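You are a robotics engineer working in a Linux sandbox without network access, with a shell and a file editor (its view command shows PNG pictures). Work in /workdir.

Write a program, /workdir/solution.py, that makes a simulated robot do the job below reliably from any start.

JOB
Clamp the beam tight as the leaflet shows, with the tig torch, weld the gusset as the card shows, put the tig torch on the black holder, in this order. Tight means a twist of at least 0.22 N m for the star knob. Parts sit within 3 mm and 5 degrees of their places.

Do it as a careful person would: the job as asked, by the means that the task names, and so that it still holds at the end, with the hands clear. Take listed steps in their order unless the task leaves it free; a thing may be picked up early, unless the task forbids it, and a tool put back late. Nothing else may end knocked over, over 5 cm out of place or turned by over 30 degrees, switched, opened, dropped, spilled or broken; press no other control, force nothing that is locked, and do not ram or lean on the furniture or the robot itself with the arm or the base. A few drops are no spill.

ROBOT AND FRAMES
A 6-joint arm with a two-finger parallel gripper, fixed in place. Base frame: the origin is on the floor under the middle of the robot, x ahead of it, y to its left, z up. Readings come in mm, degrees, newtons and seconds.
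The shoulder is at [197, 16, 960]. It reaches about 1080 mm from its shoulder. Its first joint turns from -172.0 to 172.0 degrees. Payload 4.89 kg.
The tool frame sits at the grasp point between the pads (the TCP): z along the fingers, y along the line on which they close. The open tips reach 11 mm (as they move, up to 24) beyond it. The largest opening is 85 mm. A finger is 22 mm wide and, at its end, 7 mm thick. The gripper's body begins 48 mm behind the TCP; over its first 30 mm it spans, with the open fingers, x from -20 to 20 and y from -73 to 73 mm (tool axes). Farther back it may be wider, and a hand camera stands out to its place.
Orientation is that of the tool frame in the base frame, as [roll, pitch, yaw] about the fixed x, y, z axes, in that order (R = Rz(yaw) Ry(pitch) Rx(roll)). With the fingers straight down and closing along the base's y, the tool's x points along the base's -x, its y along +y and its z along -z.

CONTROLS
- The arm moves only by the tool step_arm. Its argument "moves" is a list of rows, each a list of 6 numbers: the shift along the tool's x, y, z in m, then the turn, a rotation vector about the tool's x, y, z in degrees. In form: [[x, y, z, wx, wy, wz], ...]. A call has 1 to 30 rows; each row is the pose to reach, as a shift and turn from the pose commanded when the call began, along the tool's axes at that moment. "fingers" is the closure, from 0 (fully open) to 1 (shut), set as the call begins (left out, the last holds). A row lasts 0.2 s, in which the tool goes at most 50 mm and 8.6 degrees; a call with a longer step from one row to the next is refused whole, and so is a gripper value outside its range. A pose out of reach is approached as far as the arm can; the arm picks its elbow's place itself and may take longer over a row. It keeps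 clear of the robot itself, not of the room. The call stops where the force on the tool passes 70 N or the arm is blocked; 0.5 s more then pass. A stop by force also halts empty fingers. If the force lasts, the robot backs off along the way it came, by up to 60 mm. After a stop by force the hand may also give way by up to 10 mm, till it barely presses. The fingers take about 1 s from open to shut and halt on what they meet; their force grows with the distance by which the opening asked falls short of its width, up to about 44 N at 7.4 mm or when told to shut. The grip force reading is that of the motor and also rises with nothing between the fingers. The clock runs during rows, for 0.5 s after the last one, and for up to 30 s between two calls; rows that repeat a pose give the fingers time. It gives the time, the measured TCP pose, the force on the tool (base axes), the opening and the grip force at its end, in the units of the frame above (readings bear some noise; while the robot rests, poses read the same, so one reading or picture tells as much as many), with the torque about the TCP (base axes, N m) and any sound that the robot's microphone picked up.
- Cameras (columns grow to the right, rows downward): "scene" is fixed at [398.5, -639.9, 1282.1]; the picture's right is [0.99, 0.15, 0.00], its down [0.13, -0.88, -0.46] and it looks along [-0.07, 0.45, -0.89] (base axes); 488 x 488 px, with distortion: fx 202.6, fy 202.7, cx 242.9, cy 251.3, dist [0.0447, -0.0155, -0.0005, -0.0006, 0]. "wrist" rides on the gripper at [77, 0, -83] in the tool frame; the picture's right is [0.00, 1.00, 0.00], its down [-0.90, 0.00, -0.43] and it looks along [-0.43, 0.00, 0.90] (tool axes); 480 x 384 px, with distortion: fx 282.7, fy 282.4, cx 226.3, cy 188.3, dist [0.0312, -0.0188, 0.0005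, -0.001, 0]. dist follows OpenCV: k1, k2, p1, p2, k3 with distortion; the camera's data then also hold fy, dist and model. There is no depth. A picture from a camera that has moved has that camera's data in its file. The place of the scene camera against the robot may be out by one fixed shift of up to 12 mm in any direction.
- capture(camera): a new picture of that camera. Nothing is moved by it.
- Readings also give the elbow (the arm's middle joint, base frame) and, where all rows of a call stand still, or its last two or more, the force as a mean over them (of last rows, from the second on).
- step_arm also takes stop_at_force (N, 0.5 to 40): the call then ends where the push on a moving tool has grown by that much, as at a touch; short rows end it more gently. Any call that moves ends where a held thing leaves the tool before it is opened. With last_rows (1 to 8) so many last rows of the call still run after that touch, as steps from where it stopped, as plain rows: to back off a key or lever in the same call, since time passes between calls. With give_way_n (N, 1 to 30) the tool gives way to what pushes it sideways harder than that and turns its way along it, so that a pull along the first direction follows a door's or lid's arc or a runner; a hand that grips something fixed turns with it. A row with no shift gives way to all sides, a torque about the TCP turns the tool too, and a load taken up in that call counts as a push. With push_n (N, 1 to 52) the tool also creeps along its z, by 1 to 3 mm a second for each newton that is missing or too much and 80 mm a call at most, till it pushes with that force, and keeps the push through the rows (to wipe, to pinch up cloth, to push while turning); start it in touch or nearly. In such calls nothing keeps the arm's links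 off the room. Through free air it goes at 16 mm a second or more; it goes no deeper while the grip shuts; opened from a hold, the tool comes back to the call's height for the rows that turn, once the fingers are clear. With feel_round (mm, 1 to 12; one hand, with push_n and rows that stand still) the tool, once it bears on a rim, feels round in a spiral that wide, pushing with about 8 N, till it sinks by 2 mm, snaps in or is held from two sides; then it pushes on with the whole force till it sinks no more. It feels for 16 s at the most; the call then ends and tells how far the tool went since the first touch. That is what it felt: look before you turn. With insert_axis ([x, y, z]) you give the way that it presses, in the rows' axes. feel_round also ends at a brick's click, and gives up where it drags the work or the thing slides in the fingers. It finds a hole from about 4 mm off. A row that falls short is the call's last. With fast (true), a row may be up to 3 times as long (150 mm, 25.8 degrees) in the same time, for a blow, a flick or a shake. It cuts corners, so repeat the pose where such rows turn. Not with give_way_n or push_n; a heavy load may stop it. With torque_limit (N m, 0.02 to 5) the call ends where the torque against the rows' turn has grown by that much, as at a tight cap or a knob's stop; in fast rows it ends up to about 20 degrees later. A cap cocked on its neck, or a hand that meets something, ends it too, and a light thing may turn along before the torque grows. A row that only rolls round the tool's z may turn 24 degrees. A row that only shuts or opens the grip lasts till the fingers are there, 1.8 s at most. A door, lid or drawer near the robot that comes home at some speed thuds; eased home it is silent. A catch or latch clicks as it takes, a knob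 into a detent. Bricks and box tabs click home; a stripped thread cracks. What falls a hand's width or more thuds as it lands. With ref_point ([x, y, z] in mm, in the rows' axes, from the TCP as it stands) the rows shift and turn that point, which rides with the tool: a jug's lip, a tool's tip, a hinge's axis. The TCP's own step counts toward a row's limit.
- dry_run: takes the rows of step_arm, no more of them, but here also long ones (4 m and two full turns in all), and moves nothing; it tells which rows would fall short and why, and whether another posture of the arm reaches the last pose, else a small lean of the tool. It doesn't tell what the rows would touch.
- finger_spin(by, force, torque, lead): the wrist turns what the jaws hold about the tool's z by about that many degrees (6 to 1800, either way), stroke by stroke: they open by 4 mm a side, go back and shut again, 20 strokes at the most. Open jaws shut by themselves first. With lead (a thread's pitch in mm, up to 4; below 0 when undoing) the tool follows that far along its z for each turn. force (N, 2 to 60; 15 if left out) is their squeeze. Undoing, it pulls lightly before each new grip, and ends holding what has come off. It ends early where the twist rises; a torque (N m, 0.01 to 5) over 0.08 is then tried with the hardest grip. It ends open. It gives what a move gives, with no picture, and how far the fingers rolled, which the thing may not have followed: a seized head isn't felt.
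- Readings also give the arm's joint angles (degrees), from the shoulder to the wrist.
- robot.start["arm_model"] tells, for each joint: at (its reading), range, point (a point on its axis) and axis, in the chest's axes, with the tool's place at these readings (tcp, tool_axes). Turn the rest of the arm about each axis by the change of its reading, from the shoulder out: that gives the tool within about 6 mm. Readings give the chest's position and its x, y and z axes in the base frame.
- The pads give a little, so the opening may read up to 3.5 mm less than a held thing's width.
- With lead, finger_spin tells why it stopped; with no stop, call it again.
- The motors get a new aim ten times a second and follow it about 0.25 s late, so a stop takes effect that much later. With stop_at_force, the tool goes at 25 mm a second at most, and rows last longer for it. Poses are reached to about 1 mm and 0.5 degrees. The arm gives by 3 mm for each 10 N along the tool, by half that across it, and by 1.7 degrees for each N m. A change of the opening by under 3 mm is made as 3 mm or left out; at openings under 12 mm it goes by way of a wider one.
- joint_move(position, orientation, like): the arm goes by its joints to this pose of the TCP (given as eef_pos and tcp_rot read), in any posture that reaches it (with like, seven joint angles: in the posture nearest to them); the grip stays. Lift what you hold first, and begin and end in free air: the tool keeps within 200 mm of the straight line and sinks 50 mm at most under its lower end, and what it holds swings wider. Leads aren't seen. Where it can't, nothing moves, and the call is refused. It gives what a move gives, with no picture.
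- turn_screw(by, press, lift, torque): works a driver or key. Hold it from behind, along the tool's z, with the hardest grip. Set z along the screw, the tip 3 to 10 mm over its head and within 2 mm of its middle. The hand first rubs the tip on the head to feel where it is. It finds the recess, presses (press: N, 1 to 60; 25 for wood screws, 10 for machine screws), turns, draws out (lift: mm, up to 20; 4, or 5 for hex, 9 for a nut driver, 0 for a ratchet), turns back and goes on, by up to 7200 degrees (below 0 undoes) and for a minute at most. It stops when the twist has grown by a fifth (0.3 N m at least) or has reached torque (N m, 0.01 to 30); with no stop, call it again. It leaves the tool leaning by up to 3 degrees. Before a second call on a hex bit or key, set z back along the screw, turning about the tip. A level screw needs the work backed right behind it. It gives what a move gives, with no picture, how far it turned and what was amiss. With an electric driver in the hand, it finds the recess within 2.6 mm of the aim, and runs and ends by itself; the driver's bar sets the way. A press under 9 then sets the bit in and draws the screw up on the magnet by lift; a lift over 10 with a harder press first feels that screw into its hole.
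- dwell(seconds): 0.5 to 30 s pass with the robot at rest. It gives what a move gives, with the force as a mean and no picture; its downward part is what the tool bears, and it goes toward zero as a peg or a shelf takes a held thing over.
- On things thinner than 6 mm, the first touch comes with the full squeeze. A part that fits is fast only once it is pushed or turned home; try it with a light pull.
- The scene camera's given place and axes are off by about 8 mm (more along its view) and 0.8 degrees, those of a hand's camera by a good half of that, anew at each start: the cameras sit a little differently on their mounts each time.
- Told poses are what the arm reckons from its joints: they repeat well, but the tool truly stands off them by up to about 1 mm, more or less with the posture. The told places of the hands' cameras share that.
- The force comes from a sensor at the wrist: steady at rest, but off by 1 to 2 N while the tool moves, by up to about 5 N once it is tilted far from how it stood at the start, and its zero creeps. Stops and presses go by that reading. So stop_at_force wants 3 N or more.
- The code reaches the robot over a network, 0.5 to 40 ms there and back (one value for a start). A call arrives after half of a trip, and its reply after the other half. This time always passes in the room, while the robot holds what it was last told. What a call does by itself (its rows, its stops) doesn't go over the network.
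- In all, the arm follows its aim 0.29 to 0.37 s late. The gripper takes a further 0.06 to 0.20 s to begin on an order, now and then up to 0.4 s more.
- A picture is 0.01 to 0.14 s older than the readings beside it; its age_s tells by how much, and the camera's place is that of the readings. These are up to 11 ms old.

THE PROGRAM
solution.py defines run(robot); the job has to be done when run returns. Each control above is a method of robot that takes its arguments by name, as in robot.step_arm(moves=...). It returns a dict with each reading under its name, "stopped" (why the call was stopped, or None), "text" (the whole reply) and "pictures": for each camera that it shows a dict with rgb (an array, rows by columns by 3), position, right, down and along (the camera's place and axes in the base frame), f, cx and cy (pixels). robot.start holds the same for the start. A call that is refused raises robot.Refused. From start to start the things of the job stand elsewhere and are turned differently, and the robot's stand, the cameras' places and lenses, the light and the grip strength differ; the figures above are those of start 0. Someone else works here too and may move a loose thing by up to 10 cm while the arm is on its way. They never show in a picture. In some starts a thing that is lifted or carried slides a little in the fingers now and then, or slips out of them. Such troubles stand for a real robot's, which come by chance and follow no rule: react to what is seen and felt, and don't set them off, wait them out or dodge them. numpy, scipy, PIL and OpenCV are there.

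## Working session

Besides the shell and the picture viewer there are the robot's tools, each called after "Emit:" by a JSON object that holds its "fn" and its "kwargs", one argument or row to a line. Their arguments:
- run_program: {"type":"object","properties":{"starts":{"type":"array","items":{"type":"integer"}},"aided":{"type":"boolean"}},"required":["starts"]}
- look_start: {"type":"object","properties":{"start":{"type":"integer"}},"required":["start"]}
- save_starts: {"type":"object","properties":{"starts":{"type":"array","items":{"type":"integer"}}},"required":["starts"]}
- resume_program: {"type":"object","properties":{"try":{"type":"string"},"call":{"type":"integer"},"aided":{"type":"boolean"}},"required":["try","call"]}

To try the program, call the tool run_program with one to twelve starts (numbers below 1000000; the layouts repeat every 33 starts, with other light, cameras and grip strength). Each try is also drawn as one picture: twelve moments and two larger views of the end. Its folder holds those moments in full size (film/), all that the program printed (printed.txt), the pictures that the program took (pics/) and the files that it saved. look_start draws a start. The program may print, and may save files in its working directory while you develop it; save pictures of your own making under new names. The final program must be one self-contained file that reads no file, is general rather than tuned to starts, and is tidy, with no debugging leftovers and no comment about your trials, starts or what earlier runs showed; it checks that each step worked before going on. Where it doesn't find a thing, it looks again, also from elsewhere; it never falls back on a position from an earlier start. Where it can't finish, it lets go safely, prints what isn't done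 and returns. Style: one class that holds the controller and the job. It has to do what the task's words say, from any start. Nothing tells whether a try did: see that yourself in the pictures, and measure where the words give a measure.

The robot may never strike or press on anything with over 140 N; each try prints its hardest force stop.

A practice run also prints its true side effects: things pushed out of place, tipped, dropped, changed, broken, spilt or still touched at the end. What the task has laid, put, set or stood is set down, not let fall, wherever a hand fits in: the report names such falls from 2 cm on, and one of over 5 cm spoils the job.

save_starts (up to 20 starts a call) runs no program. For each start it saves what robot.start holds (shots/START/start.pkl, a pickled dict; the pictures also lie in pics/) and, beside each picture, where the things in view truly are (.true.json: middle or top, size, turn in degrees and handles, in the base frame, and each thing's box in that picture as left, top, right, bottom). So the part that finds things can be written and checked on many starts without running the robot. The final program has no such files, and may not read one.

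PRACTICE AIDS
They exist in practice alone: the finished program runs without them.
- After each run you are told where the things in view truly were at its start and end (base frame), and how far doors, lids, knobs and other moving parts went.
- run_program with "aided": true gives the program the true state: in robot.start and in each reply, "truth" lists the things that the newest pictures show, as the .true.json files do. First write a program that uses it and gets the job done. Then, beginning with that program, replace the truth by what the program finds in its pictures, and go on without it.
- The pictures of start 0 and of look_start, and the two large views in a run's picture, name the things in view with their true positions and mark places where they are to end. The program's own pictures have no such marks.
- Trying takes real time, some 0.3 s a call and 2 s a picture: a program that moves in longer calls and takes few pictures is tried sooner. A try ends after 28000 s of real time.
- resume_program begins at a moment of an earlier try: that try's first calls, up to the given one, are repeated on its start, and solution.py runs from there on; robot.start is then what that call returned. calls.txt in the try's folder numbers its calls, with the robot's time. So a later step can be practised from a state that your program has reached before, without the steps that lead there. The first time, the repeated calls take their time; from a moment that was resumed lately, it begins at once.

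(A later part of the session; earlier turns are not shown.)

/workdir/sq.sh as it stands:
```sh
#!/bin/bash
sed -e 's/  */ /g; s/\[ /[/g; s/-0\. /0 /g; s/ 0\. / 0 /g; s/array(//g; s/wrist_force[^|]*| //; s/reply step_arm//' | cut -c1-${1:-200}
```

```bash
cd /workdir && W=180 ./rep.sh 022_start22 022_start31; for r in 22 31; do sed -n '/===== weld/,$p' runs/022_start$r/dev.txt | head -9 | ./sq.sh; done
```

```text
## 022_start22
[66 t=87] survey missing [] [] 112
[225 t=368] lower False [-0.2 -0.2 23. 0.2 0 -0.1]
[246 t=403] plan PARK [-60. -370. -18. 154.5 0 ] strap [97.7 -315.9 -18. 154.5 0 ] c2.9 lean 20/20 skew 15 open 43/30 28s
[251 t=441] plan PARK [-60. -370. -18. 154.6 0 ] strap [98. -316. -18. 154.6 0 ] c2.9 lean 20/20 skew 15 open 43/30 5s
[280 t=498] held [1.4 0.2 0.3 0 -7.7 -0.1] sup 0.54 w 22.0 true [0.6 0.2 0.3] tilt 1/1 CHANGED
[283 t=502] lower False [-0.1 0.3 21.8 0.2 0 0 ]
[287 t=509] lower False [0.5 0.7 4.2 0.2 -0.1 0 ]
[291 t=514] lower False [0.5 0.3 21.8 0.1 -0.1 0 ]
[295 t=519] lower False [-0.3 0.3 22. 0.1 -0.1 0 ]
[299 t=524] lower False [-0.1 0.5 21.8 0.1 -0.1 0 ]
[304 t=532] lower False [0.3 -1.1 4.4 0 0.3 0 ]
[310 t=542] lower False [1.9 0 4.1 0.2 -0.1 0 ]
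[314 t=548] lower False [0 0.4 21.8 0 -0.1 0 ]
[318 t=552] lower False [-0.3 0.9 21.9 0 -0.1 0 ]
[321 t=556] lower False [0.7 0 22.4 0.2 0 0 ]
[325 t=561] lower False [-0.3 0.2 22.1 -0.1 0.3 0 ]
[329 t=566] lower False [0.3 0.4 21.8 0.4 0.1 0 ]
[333 t=573] lower True [-0.8 0 3.9 0.6 0.1 0.1]
[336 t=576] plan PUSH [-102.6 -266.1 -18. 176.6 0 ] [-111.5 -415.8 -18. 176.6 0 ]
[341 t=618] plan PUSH [-102.5 -266.1 -18. 176.6 0 ] [-111.4 -415.9 -18. 176.6 0 ]
[365 t=700] take False 84.8
[435 t=1167] locate tig torch [-156.5 -312. 60. 0 0. ] -> WIDE [] d[1. -1.2 -0.5 0 0. 0.1] sup 0.21 col 0.45 seen 456
[561 t=1362] survey missing ['tig torch'] [] 357
[688 t=1601] survey missing ['tig torch'] [] 363
[815 t=1834] survey missing ['tig torch'] [] 337
[942 t=2057] survey missing ['tig torch'] [] 298
[1069 t=2282] survey missing ['tig torch'] [] 341
[1071 t=2313]  eef_pos: [902.2, 414.6, 964.7] | tcp_rot: [179.7, 16.8, 154.8] | width: 84.8 | out of reach, approached as far as the arm can: row 5 (row 5: joint 3 at its end (1 is
## 022_start31
[66 t=90] survey missing [] [('pin', [-148.5, 137.1, -10. , 176.9, 90. ]))] 110
[95 t=164] lower True [0.2 -0.1 2.1 -0.2 -0.1 -0.1]
[106 t=178]  eef_pos: [782.0, -516.9, 815.3] | tcp_rot: [-179.7, 0.0, -127.3] | width: 0.0 | stopped in row 4: the held thing left the tool; the commanded pose is now the measured 
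[116 t=199] take False 85.1
[161 t=276] plan PARK [-187.5 258.6 -10. 176.9 90. ] pin [-148.5 137.1 -10. 176.9 90. ] c0.1 lean 0/0 skew 0 open 30/24 6s
[170 t=299] plan PARK [-187.5 258.4 -10. 176.5 90. ] pin [-149.1 137.2 -10. 176.5 90. ] c0.1 lean 0/0 skew 0 open 30/24 8s
[193 t=341] plan pin [-187. 258.1 -10. 176.3 90. ] c7.5 lean 30/60 skew 0 open 30/24 2s
[201 t=355]  eef_pos: [414.5, -400.2, 799.4] | tcp_rot: [-179.9, 30.1, 131.1] | width: 0.0 | stopped in row 4: the held thing left the tool; the commanded pose is now the measured 
[211 t=376] take False 85.1
[211 t=376] plan pin [-188.2 257.3 -10.8 174. 82. ] c5.9 lean 30/52 skew 0 open 30/24 3s
[214 t=386] hover pin d[0.1 -0.5 1. 0.8 0 -0.1] sup 0.36 col 0.83 seen 59
[218 t=391] grasped [-0.3 0.3 -0.1 -0.1 -0.2 0 ] sup 0.36 w 15.6 true [-0.8 0 2.3] tilt 90/82
[221 t=398] held [4.5 -0.3 2.5 0 -7.4 -0.1] sup 0.62 w 15.6 true [0.3 0.4 1.3] tilt 8/0 CHANGED
[223 t=403] lower True [0. -0.5 2.1 -0.3 -0.1 0.1]
[243 t=439] lower True [0.3 -0.5 2.4 -0.1 0.1 -0.2]
[261 t=472] held [1.1 -0.2 0.1 -0.1 -5. 0.1] sup 0.61 w 7.9 true [-0.7 0.5 0.6] tilt 0/0 CHANGED
[263 t=478] lower True [-0.5 0.3 1.9 0.2 -0.2 -0.1]
[326 t=589] plan PARK [-210. -70. -18. 174.2 0 ] strap [105.4 -261.3 -18. 174.2 0 ] c7.7 lean 40/40 skew 30 open 52/30 1s
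[331 t=597] plan PARK [-210. -70. -18. 174. 0.] strap [105.7 -261.6 -18. 174. 0 ] c7.7 lean 40/40 skew 30 open 52/30 2s
[377 t=685] lower True [0.6 0.4 8.8 -0.1 0.2 0.1]
[386 t=872] plan PARK [-150. -160. -18. 4.4 0 ] star knob [-20.8 -271.2 -18. 4.4 0 ] c0.2 lean 10/10 skew 0 open 49/43 1s
[439 t=1124] locate tig torch [-156.5 -312. 60. 0 0. ] -> WIDE [] d[0.1 0.2 -0.3 0.6 0.1 -0.1] sup 0.46 col 0.92 seen 471
[565 t=1325] survey missing ['tig torch'] [] 342
[691 t=1559] survey missing ['tig torch'] [] 366
[817 t=1786] survey missing ['tig torch'] [] 324
[943 t=2011] survey missing ['tig torch'] [] 328
[1069 t=2228] survey missing ['tig torch'] [] 309
[1071 t=2259]  eef_pos: [835.1, -477.4, 965.8] | tcp_rot: [179.6, 6.6, 97.8] | width: 85.1 | out of reach, approached as far as the arm can: row 5 (row 5: joint 3 at its end (1 is 
[422 t=1145] ===== weld
[435 t=1167] locate tig torch [-156.5 -312. 60. 0 0. ] -> WIDE [] d[1. -1.2 -0.5 0 0. 0.1] sup 0.21 col 0.45 seen 456
[561 t=1362] survey missing ['tig torch'] [] 357
[688 t=1601] survey missing ['tig torch'] [] 363
[815 t=1834] survey missing ['tig torch'] [] 337
[942 t=2057] survey missing ['tig torch'] [] 298
[1069 t=2282] survey missing ['tig torch'] [] 341
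[1071 t=2313]  eef_pos: [902.2, 414.6, 964.7] | tcp_rot: [179.7, 16.8, 154.8] | width: 84.8 | out of reach, approached as far as the arm can: row 5 (row 5: joint 3 at its end (1 is at the shoulder); s
[426 t=1102] ===== weld
[439 t=1124] locate tig torch [-156.5 -312. 60. 0 0. ] -> WIDE [] d[0.1 0.2 -0.3 0.6 0.1 -0.1] sup 0.46 col 0.92 seen 471
[565 t=1325] survey missing ['tig torch'] [] 342
[691 t=1559] survey missing ['tig torch'] [] 366
[817 t=1786] survey missing ['tig torch'] [] 324
[943 t=2011] survey missing ['tig torch'] [] 328
[1069 t=2228] survey missing ['tig torch'] [] 309
[1071 t=2259]  eef_pos: [835.1, -477.4, 965.8] | tcp_rot: [179.6, 6.6, 97.8] | width: 85.1 | out of reach, approached as far as the arm can: row 5 (row 5: joint 3 at its end (1 is at the shoulder); sh
```

```bash
cd /workdir && ls && wc -l src/*.py solution.py
```

```text
base.py
cal.pkl
cal0.py
camu.py
dump.py
dump2.py
ed.py
he1.npy
ik0.py
lay.py
lg.py
lv.py
m1.py
m2.py
mk.sh
mont.py
off.py
par.sh
pics
rep.sh
res.py
rot.py
runs
shots
show.sh
solution.py
sq.sh
src
st.py
start0
t10.py
t11.py
t12.py
t13.py
t14.py
t15.py
t16.py
t2.py
t3.py
t4.py
t5.py
t6.py
t7.py
t8.py
t9.py
t_cal.py
t_ik.py
tb.py
tp.py
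tp2.py
tp3.py
v
views.py
   191 src/a_geom.py
   158 src/b2_cell.py
   104 src/b_arm.py
   198 src/c2_find.py
   197 src/c_see.py
   724 src/d_job.py
   109 src/d_job0.py
   242 src/d_job1.py
    98 src/dev.py
    29 src/explore1.py
    13 src/run1.py
    23 src/run2.py
    30 src/run3.py
    22 src/run4.py
    58 src/run5.py
    29 src/x1.py
    17 src/x2.py
     4 src/z_main.py
  1670 solution.py
  3916 total
```

```bash
cd /workdir && cat src/a_geom.py
```

```text
"""Builds the short beam in its jig as the leaflet shows, welds the gusset and puts the torch back.

Lengths are in mm, angles in degrees, poses are 4x4 matrices. The jig frame has its origin in the
middle of the plate's top, x across the plate away from the robot, y along it and z up.
"""
from functools import lru_cache
from itertools import chain, combinations, islice, permutations, product
from types import SimpleNamespace as Record

import cv2
import numpy as np
from scipy import ndimage
from scipy.optimize import least_squares
from scipy.spatial.transform import Rotation

# ---------------------------------------------------------------------------------------- poses


def unit(v):
    v = np.asarray(v, float)
    return v / np.maximum(np.linalg.norm(v, axis=-1, keepdims=True), 1e-9)


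def shift(x=0.0, y=0.0, z=0.0):
    pose = np.eye(4)
    pose[:3, 3] = x, y, z
    return pose


def turn(x=0.0, y=0.0, z=0.0):
    """The turn about a rotation vector."""
    pose = np.eye(4)
    pose[:3, :3] = Rotation.from_rotvec([x, y, z], degrees=True).as_matrix()
    return pose


def inv(pose):
    return np.linalg.inv(pose)


def apply(pose, points):
    return np.asarray(points, float) @ pose[:3, :3].T + pose[:3, 3]


def twist(pose):
    """A pose as its shift and rotation vector."""
    return np.r_[pose[:3, 3], Rotation.from_matrix(pose[:3, :3]).as_rotvec(degrees=True)]


def untwist(six):
    return shift(*six[:3]) @ turn(*six[3:])


def yaw_of(pose):
    return np.degrees(np.arctan2(pose[1, 0], pose[0, 0]))


def wrap(angle, period=360.0):
    return (angle + period / 2) % period - period / 2


def apart(first, second):
    """The distance and the angle between two poses."""
    return np.linalg.norm(twist(inv(first) @ second).reshape(2, 3), axis=1)


def tilt(pose):
    """How far a pose's z axis is from the vertical."""
    return np.degrees(np.arccos(min(abs(pose[2, 2]), 1.0)))


def about(point, pose):
    """The same turn, about another point."""
    return shift(*point) @ pose @ shift(*-np.asarray(point))


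def aligning(source, goal):
    """The least turn that takes one direction to another."""
    axis = np.cross(source, goal)
    return turn(*unit(axis) * np.degrees(np.arctan2(np.linalg.norm(axis), np.dot(source, goal))))


def line(start, goal, step):
    """The poses on the straight way from one pose to another, at most step mm and 6 degrees apart."""
    way = twist(inv(start) @ goal)
    count = int(max(apart(start, goal) / (step, 6))) + 1
    return [start @ untwist(way * (k + 1) / count) for k in range(count)]


def mean_pose(poses):
    return poses[0] @ untwist(np.mean([twist(inv(poses[0]) @ p) for p in poses], 0))


def flat(x, y, z, yaw=0.0):
    return shift(x, y, z) @ turn(z=yaw)


def hand(x, y, z, heading=0.0, lean=0.0):
    """A tool pose, fingers down. The camera looks toward heading; lean swings its view down."""
    return flat(x, y, z, heading) @ turn(y=180 + lean)


# --------------------------------------------------------------------------------------- shapes
# A shape is a set of convex solids (as planes) with sample points on their edges. Each sample
# holds: point, tangent, the normals of the two faces that meet there, and whether it is smooth.


def shape_of(samples, solids, corners):
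    return Record(samples=samples, solids=solids, corners=corners, bounds=[(c.min(0), c.max(0)) for c in corners])


def edge(a, b, n1, n2, smooth=0.0, step=2.5):
    a, b = np.asarray(a, float), np.asarray(b, float)
    count = max(1, int(round(np.linalg.norm(b - a) / step)))
    points = a + (np.arange(count)[:, None] + 0.5) / count * (b - a)
    return np.c_[points, np.tile(np.r_[unit(b - a), n1, n2, smooth], (count, 1))]


def loft(rings, smooth=False, step=2.5):
    """The convex solid through a stack of (outline, z); the outlines run counterclockwise."""
    rings = [np.c_[np.asarray(outline, float), np.full(len(outline), z)] for outline, z in rings]
    count = len(rings[0])
    sides = [unit(np.cross(np.roll(lo, -1, 0) - lo, hi - lo)) for lo, hi in zip(rings, rings[1:])]
    faces = [np.tile([0, 0, -1.0], (count, 1)), *sides, np.tile([0, 0, 1.0], (count, 1))]
    samples = []
    for k, ring in enumerate(rings):
        for i in range(count):
            samples.append(edge(ring[i], ring[(i + 1) % count], faces[k][i], faces[k + 1][i], 0, step))
            if k < len(sides):
                samples.append(edge(ring[i], rings[k + 1][i], sides[k][i - 1], sides[k][i], smooth, step))
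    planes = [np.c_[n, (n * ring).sum(1)] for n, ring in zip(sides, rings)]
    planes.append([[0, 0, -1, -rings[0][0, 2]], [0, 0, 1, rings[-1][0, 2]]])
    return shape_of(np.vstack(samples), [np.vstack(planes)], [np.vstack(rings)])


def oblong(x0, x1, y0, y1):
    return [(x0, y0), (x1, y0), (x1, y1), (x0, y1)]


def circle(radius, count=24, x=0.0, y=0.0):
    angles = np.arange(count) * 2 * np.pi / count
    return np.c_[x + radius * np.cos(angles), y + radius * np.sin(angles)]


def box(x0, x1, y0, y1, z0, z1, step=2.5):
    outline = oblong(x0, x1, y0, y1)
    return loft([(outline, z0), (outline, z1)], step=step)


def lathe(profile, x=0.0, y=0.0):
    """A convex solid of revolution from (radius, z) pairs."""
    return loft([(circle(radius, 24, x, y), z) for radius, z in profile], smooth=True)


def marking(outline, z):
    """An outline on a level face: a painted ring or the mouth of a hole."""
    ring = np.c_[np.asarray(outline, float), np.full(len(outline), z)]
    samples = [edge(a, b, (0, 0, 1), (0, 0, -1)) for a, b in zip(ring, np.roll(ring, -1, 0))]
    return shape_of(np.vstack(samples), [], [])


def filled(surface, *pieces):
    """A shape with the edges of a surface that isn't convex, and convex pieces as its body."""
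    body = join(*pieces)
    return shape_of(surface.samples, body.solids, body.corners)


def join(*shapes):
    return shape_of(np.vstack([s.samples for s in shapes]), [p for s in shapes for p in s.solids],
                    [c for s in shapes for c in s.corners])


def placed(shape, pose):
    s, rot = shape.samples, pose[:3, :3]
    samples = np.c_[apply(pose, s[:, :3]), s[:, 3:6] @ rot.T, s[:, 6:9] @ rot.T, s[:, 9:12] @ rot.T, s[:, 12]]
    solids = [np.c_[p[:, :3] @ rot.T, p[:, 3] + p[:, :3] @ rot.T @ pose[:3, 3]] for p in shape.solids]
    return shape_of(samples, solids, [apply(pose, c) for c in shape.corners])


def hidden(points, eye, solids, grow=-0.3):
    """Which points have one of the solids between them and the eye."""
    rays = eye - points
    out = np.zeros(len(points), bool)
    for planes in solids:
        slope = rays @ planes[:, :3].T
        slope[np.abs(slope) < 1e-9] = 1e-9
        reach = (planes[:, 3] + grow - points @ planes[:, :3].T) / slope
        enter = np.where(slope < 0, reach, 0).max(1)
        leave = np.where(slope > 0, reach, 1).min(1)
        out |= np.maximum(enter, 0) < leave
    return out
```

```bash
cd /workdir && cat src/b_arm.py src/b2_cell.py
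```

```text
# ------------------------------------------------------------------------------------ the robot

SHOULDER = np.array([60.0, 0.0, 960.0])
UPPER_ARM, FOREARM, SIDE_STEP, WRIST_STEP, TOOL_LENGTH = 425.0, 392.0, 134.0, 100.0, 242.0
JOINT_LOW = np.array([-165.0, -90.0, 10.0, -60.0, 20.0, -171.0])
JOINT_HIGH = np.array([165.0, 108.0, 160.0, 218.0, 143.0, 171.0])
LEAST_PAN = -105.0
FULL_OPENING = 85.0
UP = np.array([0.0, 0.0, 1.0])


def joints_for(tool):
    """The elbow-up joint angles for a tool pose in the base frame, or None if out of reach."""
    x_axis, z_axis = tool[:3, 0], tool[:3, 2]
    wrist = tool[:3, 3] - TOOL_LENGTH * z_axis - SHOULDER
    radius = np.hypot(wrist[0], wrist[1])
    if radius < 2 * SIDE_STEP:
        return None
    pan = np.arctan2(wrist[1], wrist[0]) - np.arcsin(SIDE_STEP / radius)
    out, side = np.array([np.cos(pan), np.sin(pan), 0]), np.array([-np.sin(pan), np.cos(pan), 0])
    step = unit(np.cross(z_axis, side))
    inner = wrist - WRIST_STEP * step
    cosine = ((inner @ out) ** 2 + inner[2] ** 2 - UPPER_ARM ** 2 - FOREARM ** 2) / (2 * UPPER_ARM * FOREARM)
    if abs(cosine) > 1:
        return None
    elbow = np.arccos(cosine)
    lift = np.arctan2(inner @ out, inner[2]) - np.arctan2(FOREARM * np.sin(elbow), UPPER_ARM + FOREARM * cosine)
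    pitch = lift + elbow + np.arctan2(step[2], step @ out)
    roll = np.arctan2(-x_axis @ np.cross(z_axis, step), -x_axis @ step)
    q = np.degrees([pan, lift, elbow, pitch, np.arccos(z_axis @ side), roll])
    return q if np.all((q > JOINT_LOW) & (q < JOINT_HIGH)) else None


def posture(q):
    """The tool pose at these joint angles, and balls (x, y, z, radius) round forearm and wrist."""
    elbow = shift(*SHOULDER) @ turn(z=q[0]) @ turn(y=q[1]) @ shift(z=UPPER_ARM) @ turn(y=q[2])
    wrist = elbow @ shift(z=FOREARM) @ turn(y=-q[3]) @ shift(y=SIDE_STEP)
    flange = wrist @ shift(x=WRIST_STEP) @ turn(x=90 - q[4]) @ turn(y=180) @ turn(z=q[5])
    centres = np.vstack([apply(elbow, [(0, 7, z) for z in np.linspace(0, FOREARM, 8)]),
                         apply(wrist, [(0, -90, 0), (0, -45, 0), (-20, 0, 0), (50, 0, 0)]),
                         apply(flange, [(0, 0, -20), (0, 0, 30), (0, 0, 70)])])
    return flange @ shift(z=TOOL_LENGTH), np.c_[centres, np.full(len(centres), 56.0)]


def tip_depth(opening):
    """How far the fingertips reach beyond the TCP: they swing on links 57 mm long."""
    return np.sqrt(57.1 ** 2 - (opening / 2 - 5.2) ** 2) - 32.8


def hand_blocks(opening):
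    """The hand as boxes (x0, x1, y0, y1, z0, z1) in the tool frame, pads first."""
    y, tip = opening / 2, tip_depth(opening)
    finger = [(-11, 11, y, y + 7.5, tip - 38, tip),
              (-9, 9, y + 7.5, y + 10, tip - 38, tip - 4),
              (-9, 9, y + 10, y + 14, tip - 38, tip - 11),
              (-16, 16, y, y + 35, tip - 62, tip - 38)]
    fingers = [b for x0, x1, y0, y1, z0, z1 in finger
               for b in ((x0, x1, y0, y1, z0, z1), (x0, x1, -y1, -y0, z0, z1))]
    span = min(75, y + 58)
    return fingers + [(-20, 20, -span, span, -100, min(-45, tip - 56)), (-39, 39, -39, 39, -175, -104),
                      (-59, -30, -21, 21, -126, -86), (39, 63, -10, 10, -130, -104),
                      (61, 101, -22, 22, -120, -80)]


def skin(block, step):
    """Points all over the faces of a box."""
    axes = [np.linspace(lo, hi, max(2, int(np.ceil((hi - lo) / step)) + 1))
            for lo, hi in zip(block[::2], block[1::2])]
    points = np.stack(np.meshgrid(*axes), -1).reshape(-1, 3)
    return points[((points == block[::2]) | (points == block[1::2])).any(1)]


@lru_cache(maxsize=None)
def hand_points(opening):
    blocks = hand_blocks(opening)
    return np.vstack([skin(b, 5.5) for b in blocks[:6]] + [skin(b, 12) for b in blocks[6:]])


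def clearance(points, shapes, radius=0.0):
    """The least distance, up to 30 mm, from balls round these points to the shapes."""
    least = 30.0
    reach = np.max(radius) + least
    low, high = points.min(0) - reach, points.max(0) + reach
    radius = np.broadcast_to(radius, len(points))
    for shape in shapes:
        for planes, (lo, hi) in zip(shape.solids, shape.bounds):
            if (lo < high).all() and (hi > low).all():
                gap = np.maximum(lo - points, points - hi).max(1)
                near = gap - radius < least
                if near.any():
                    faces = (points[near] @ planes[:, :3].T - planes[:, 3]).max(1)
                    least = min(least, (np.maximum(faces, gap[near]) - radius[near]).min())
    return least


def hand_clearance(tool, opening, shapes):
    """The least distance from the hand to the shapes."""
    corners = apply(inv(tool), np.vstack([c for shape in shapes for c in shape.corners]))
    corners = corners[np.abs(corners).max(1) < 190]
    blocks = np.array(hand_blocks(opening))[:, None]
    poke = np.maximum(blocks[..., ::2] - corners, corners - blocks[..., 1::2]).max(2).min(initial=30)
    return min(poke, clearance(apply(tool, hand_points(round(opening))), shapes))


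# ------------------------------------------------------------------------------ the jig and kit

BENCH = -18.0
BENCH_AREA = (-251.5, 480.0, -545.0, 590.0)
HOLES = np.array([(50.5, 130), (50.5, -130), (-29.2, 169), (-29.2, -169), (-50.5, 130), (-50.5, -130)])
RINGS = join(*(marking(circle(radius, 24, x, y), 0) for x, y in HOLES for radius in (5.5, 8.1, 11.4)))
MIDDLE, STUD, BLOCK = 8.5, 105.0, 145.0
LENGTHWAYS = turn(x=90)


def mirrored(*shapes):
    """The shapes and their mirror images across the middle of the jig."""
    return join(*shapes, *(placed(s, np.diag([1.0, -1, 1, 1])) for s in shapes))


def beam(x, y, z0, z1, bevel):
    """A box that reaches x and y to either side, with its long edges bevelled."""
    half = [(x - bevel, z0), (x, z0 + bevel), (x, z1 - bevel), (x - bevel, z1)]
    section = half + [(-a, b) for a, b in half[::-1]]
    return placed(loft([(section, -y), (section, y)]), LENGTHWAYS)


JIG = join(box(-76, 76, -200, 200, BENCH, 0), box(59, 76, -125, -100, 0, 10), mirrored(
    lathe([(4, 0), (4, 45)], MIDDLE, STUD), box(-15, 32, BLOCK - 8.5, BLOCK + 8.5, 0, 16), box(-15, 32, 34, 46, 0, 21),
    box(-4, 21, 46, 52, 0, 27.5), box(24.5, 48, 161, 169, 0, 19),
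    lathe([(8, 0), (8, 7)], 64, 187), lathe([(8, 0), (8, 7)], -64, 187)))
SOCKETS = np.vstack([HOLES, list(product((23.5, 73.5), (275, 330, 385)))])
PIN_RACK = join(box(2.5, 93.5, 250, 410, BENCH, 1), *(marking(circle(6, 16, x, y), 1) for x, y in SOCKETS[6:]))
BAR_RACK = join(box(-145, -108, -102, 142, BENCH, -16),
                *(box(x, x + 12.5, y, y + 24, BENCH, -2) for x in (-144.5, -121) for y in (-102, 118)))
HOLDER = join(box(-185, -130, -379, -245, BENCH, -12),
              *(box(-177, -136, y, y + 12, BENCH, 66) for y in (-267, -369)),
              *(box(-168, -145, y, y + 15, 39, 52) for y in (-255, -384)))
STANDS = join(loft([(oblong(185, 480, 110, 575), BENCH), (oblong(345, 480, 110, 575), 290)], step=99),
              loft([(oblong(215, 480, -185, 110), BENCH), (oblong(345, 480, -185, 110), 230)], step=99),
              box(240, 480, -540, -310, BENCH, 260, step=99))
FIXTURES = [JIG, PIN_RACK, BAR_RACK, HOLDER]
BENCH_TOP = marking(oblong(*BENCH_AREA), BENCH)

TORCH_HOME = flat(-156.5, -312, 60)
TORCH_HEAD = shift(0, 101.5, -58.3) @ turn(x=11.8)
TORCH = join(beam(11, 61, -10, 10, 1.8), placed(lathe([(6.5, -84), (6.5, -61)]), LENGTHWAYS),
             placed(lathe([(6, 61), (6, 74)]), LENGTHWAYS),
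             *(placed(lathe(profile), TORCH_HEAD) for profile in (
                 [(0.3, 0), (1, 2), (1, 5)], [(4.7, 5), (5.3, 27)], [(5.3, 27), (8.3, 36), (8.7, 70)], [(5, 70), (5, 92)])))

PIN = join(lathe([(3.5, 0), (5, 2), (5, 14)]), lathe([(8, 14), (8, 39), (5, 45)]))
TUBE = join(beam(12.5, 160, 0, 25, 1.2),
            *(placed(marking(oblong(-10.5, 10.5, 2, 23), 160), turn(z=a) @ LENGTHWAYS) for a in (0, 180)))
BAR = box(-4, 4, -160, 160, 0, 25)
CHANNEL = [(-12.5, 0), (-9.5, 0), (-9.5, 22), (9.5, 22), (9.5, 0), (12.5, 0), (12.5, 25), (-12.5, 25)]
RIB = filled(placed(loft([(CHANNEL, -24), (CHANNEL, 24)]), LENGTHWAYS),
             box(-12.5, -9.5, -24, 24, 0, 25), box(9.5, 12.5, -24, 24, 0, 25), box(-12.5, 12.5, -24, 24, 22, 25))
GUSSET = join(box(-24, 24, -45, 45, 0, 4), lathe([(10, 4), (10, 26)]), marking(circle(4.5), 26))
STRAP = join(box(-11, 11, -48, 48, 0, 12), marking(circle(5), 12))
STAR = circle(1, 60) * (13.6 + 4.3 * np.abs(np.cos(np.arange(60) * np.pi / 10)) ** 1.3)[:, None]
KNOB = join(lathe([(8.5, 0), (8.5, 11)]), marking(circle(4.3), 25),
            filled(loft([(STAR, 11), (STAR, 25)], smooth=True), loft([(circle(13, 12), z) for z in (11, 25)]),
                   *(loft([(circle(3.6, 8, x, y), z) for z in (11, 25)]) for x, y in circle(13.6, 6))))


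def handle(point, azimuth, width, bite, cost=0.0):
    """A place to pinch: the closing line's middle and way, and how far the pads should reach below it."""
    return Record(point=np.array(point, float), across=turn(z=azimuth)[:3, 0], width=width, bite=bite, cost=cost)


def resting(shape, pose):
    """The pose of a shape, turned like this, that lies on the level z = 0 over the origin."""
    corners = apply(pose, np.vstack(shape.corners))
    middle = (corners.min(0) + corners.max(0)) / 2
    return shift(-middle[0], -middle[1], -corners[:, 2].min()) @ pose


def kind(name, shape, colour, turns, falls, handles, places, entry):
    """A sort of part.

    turns is the angle about z after which it looks the same, falls are the other ways it may lie,
    and entry is how far above its place it can first meet the jig.
    """
    corners, s = np.vstack(shape.corners), shape.samples[::3]
    return Record(name=name, shape=shape, colour=colour, period=turns, turns=[turn(z=a) for a in range(0, 360, turns)],
                  rests=[np.eye(4)] + [resting(shape, turn(*fall)) for fall in falls], handles=handles, places=places,
                  entry=entry, middle=(corners.min(0) + corners.max(0)) / 2, reach=np.ptp(corners, axis=0).max() / 2,
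                  long=np.ptp(corners[:, 1]) > 200, inner=s[:, :3] - 2.5 * unit(s[:, 6:9] + s[:, 9:12]))


# Colours against the bench's grey: log(red / green) and log(blue / green), and how far each may stray.
SHINY, STEEL = (-0.055, 0.04, 0.035, 0.16), (0.075, 0.0, 0.045, 0.07)
YELLOW, RED, BLUE = (0.07, -0.58, 0.2, 0.24), (0.95, 0.0, 0.4, 0.3), (-0.5, 0.6, 0.4, 0.4)
PINS = kind("pin", PIN, SHINY, 15, [(0, 90), (0, 75), (0, 60)],
            [handle((0, 0, z), a, 16, 6, cost) for a in range(0, 180, 15) for z, cost in ((26, 0), (31, 0.6))],
            [flat(x, y, -14) for x, y in HOLES], 14)
ALONG = [((0, y, z), abs(y) / 6 + cost) for y in (0, 12, -12, 24, -24) for z, cost in ((12.5, 0), (19, 2.6))]
TUBES = kind("square tube", TUBE, STEEL, 180, [], [handle(p, 0, 25, 8, cost) for p, cost in ALONG], [flat(-29, 0, 0)], 31)
BARS = kind("flat bar", BAR, STEEL, 180, [], [handle(p, 0, 8, 8, cost) for p, cost in ALONG], [flat(37.5, 0, 0)], 31)
RIBS = kind("rib", RIB, STEEL, 180, [(0, 90), (0, 180)], [handle((0, y, 18), 0, 25, 7, abs(y) / 8) for y in (0, 10, -10)]
            + [handle((0, 0, z), 90, 48, 8, 1) for z in (18, 12.5)], [flat(MIDDLE, y, 0, 90) for y in (BLOCK, -BLOCK)], 25)
GUSSETS = kind("gusset", GUSSET, STEEL, 180, [],
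               [handle((0, 0, 17), a, 20, 8, 0.3 * (a % 90 > 0)) for a in range(0, 180, 15)], [flat(MIDDLE, 0, 21)], 7)
STRAPS = kind("strap", STRAP, YELLOW, 180, [(0, 90)], [handle((0, y, 6), 0, 22, 4, abs(y) / 12) for y in (0, 18, -18, 36, -36)],
              [flat(MIDDLE, y, 25, 90) for y in (STUD, -STUD)], 20)
KNOBS = kind("star knob", KNOB, RED, 60, [(0, 180)], [handle((0, 0, 19), a, 35, 8) for a in (30, 90, 150)],
             [flat(MIDDLE, y, 37) for y in (STUD, -STUD)], 8)
TORCHES = kind("tig torch", TORCH, BLUE, 360, [(0, 90), (0, -90)], [handle((0, y, 0), 0, 22, 8, (24 - y) / 12) for y in (24, 12, 0)],
               [TORCH_HOME], 18)
TORCHES.inner = TORCHES.inner[np.abs(TORCHES.inner[:, 1]) < 58]
KIT = PINS, TUBES, BARS, RIBS, GUSSETS, STRAPS, KNOBS


def thing(of_kind, pose):
    if of_kind is PINS and tilt(pose) > 10:
        pose = pose @ turn(z=np.degrees(np.arctan2(-pose[2, 1], -pose[2, 0])))
    return Record(kind=of_kind, pose=pose, body=placed(of_kind.shape, pose), measured=False)


def middle_of(part):
    return apply(part.pose, part.kind.middle)


def on_bench(part):
    corners = np.vstack(part.body.corners)[:, :2]
    return (corners - BENCH_AREA[::2]).min() > 12 and (BENCH_AREA[1::2] - corners).min() > 12


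def landings(part):
    """The ways to lay a part down: a quarter turn nearer to upright if it has fallen over, and as it lies."""
    ways = np.vstack([np.eye(3), -np.eye(3)]) @ part.pose[:3, :3].T
    as_it_lies = aligning(ways[ways[:, 2].argmax()], UP) @ part.pose
    poses = [as_it_lies]
    if as_it_lies[2, 2] < 0.5 and part.kind is not PINS:
        poses.insert(0, aligning(as_it_lies[:3, 2 if as_it_lies[2, 2] > -0.5 else 0], UP) @ as_it_lies)
    return [resting(part.kind.shape, pose) for pose in poses]


def grips(part, skews=(0,)):
    """The ways to take a part, best first, each with the tool's pose and the part's pose in the tool.

    A skew grip comes down turned against the part, and the closing fingers draw the part square.
    """
    found = []
    for h in part.kind.handles:
        across, point = part.pose[:3, :3] @ h.across, apply(part.pose, h.point)
        if abs(across[2]) > 0.2:
            continue
        squared = about(point, aligning(across, across * [1, 1, 0])) @ part.pose
        square = np.degrees(np.arctan2(across[1], across[0])) + 90
        for flip, lean, less in product((0, 180), range(-60, 61, 10), (0, 2, 4, 6)):
            bite, sine, cosine = h.bite - less, abs(np.sin(np.radians(lean))), np.cos(np.radians(lean))
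            if bite < 2:
                continue
            inward = min(22, bite / max(sine, 1e-6)) / 2
            back = (bite - inward * sine) / cosine
            tool = hand(*point, square + flip, lean) @ shift(np.sign(lean) * (11 - inward), 0, back - tip_depth(h.width))
            found += [Record(tool=about(point, turn(z=skew)) @ tool, hold=inv(tool) @ squared, width=h.width, skew=skew,
                             cost=h.cost + 0.4 * less + (lean / 30) ** 2 + abs(skew) / 8) for skew in skews]
    return sorted(found, key=lambda g: g.cost)
```

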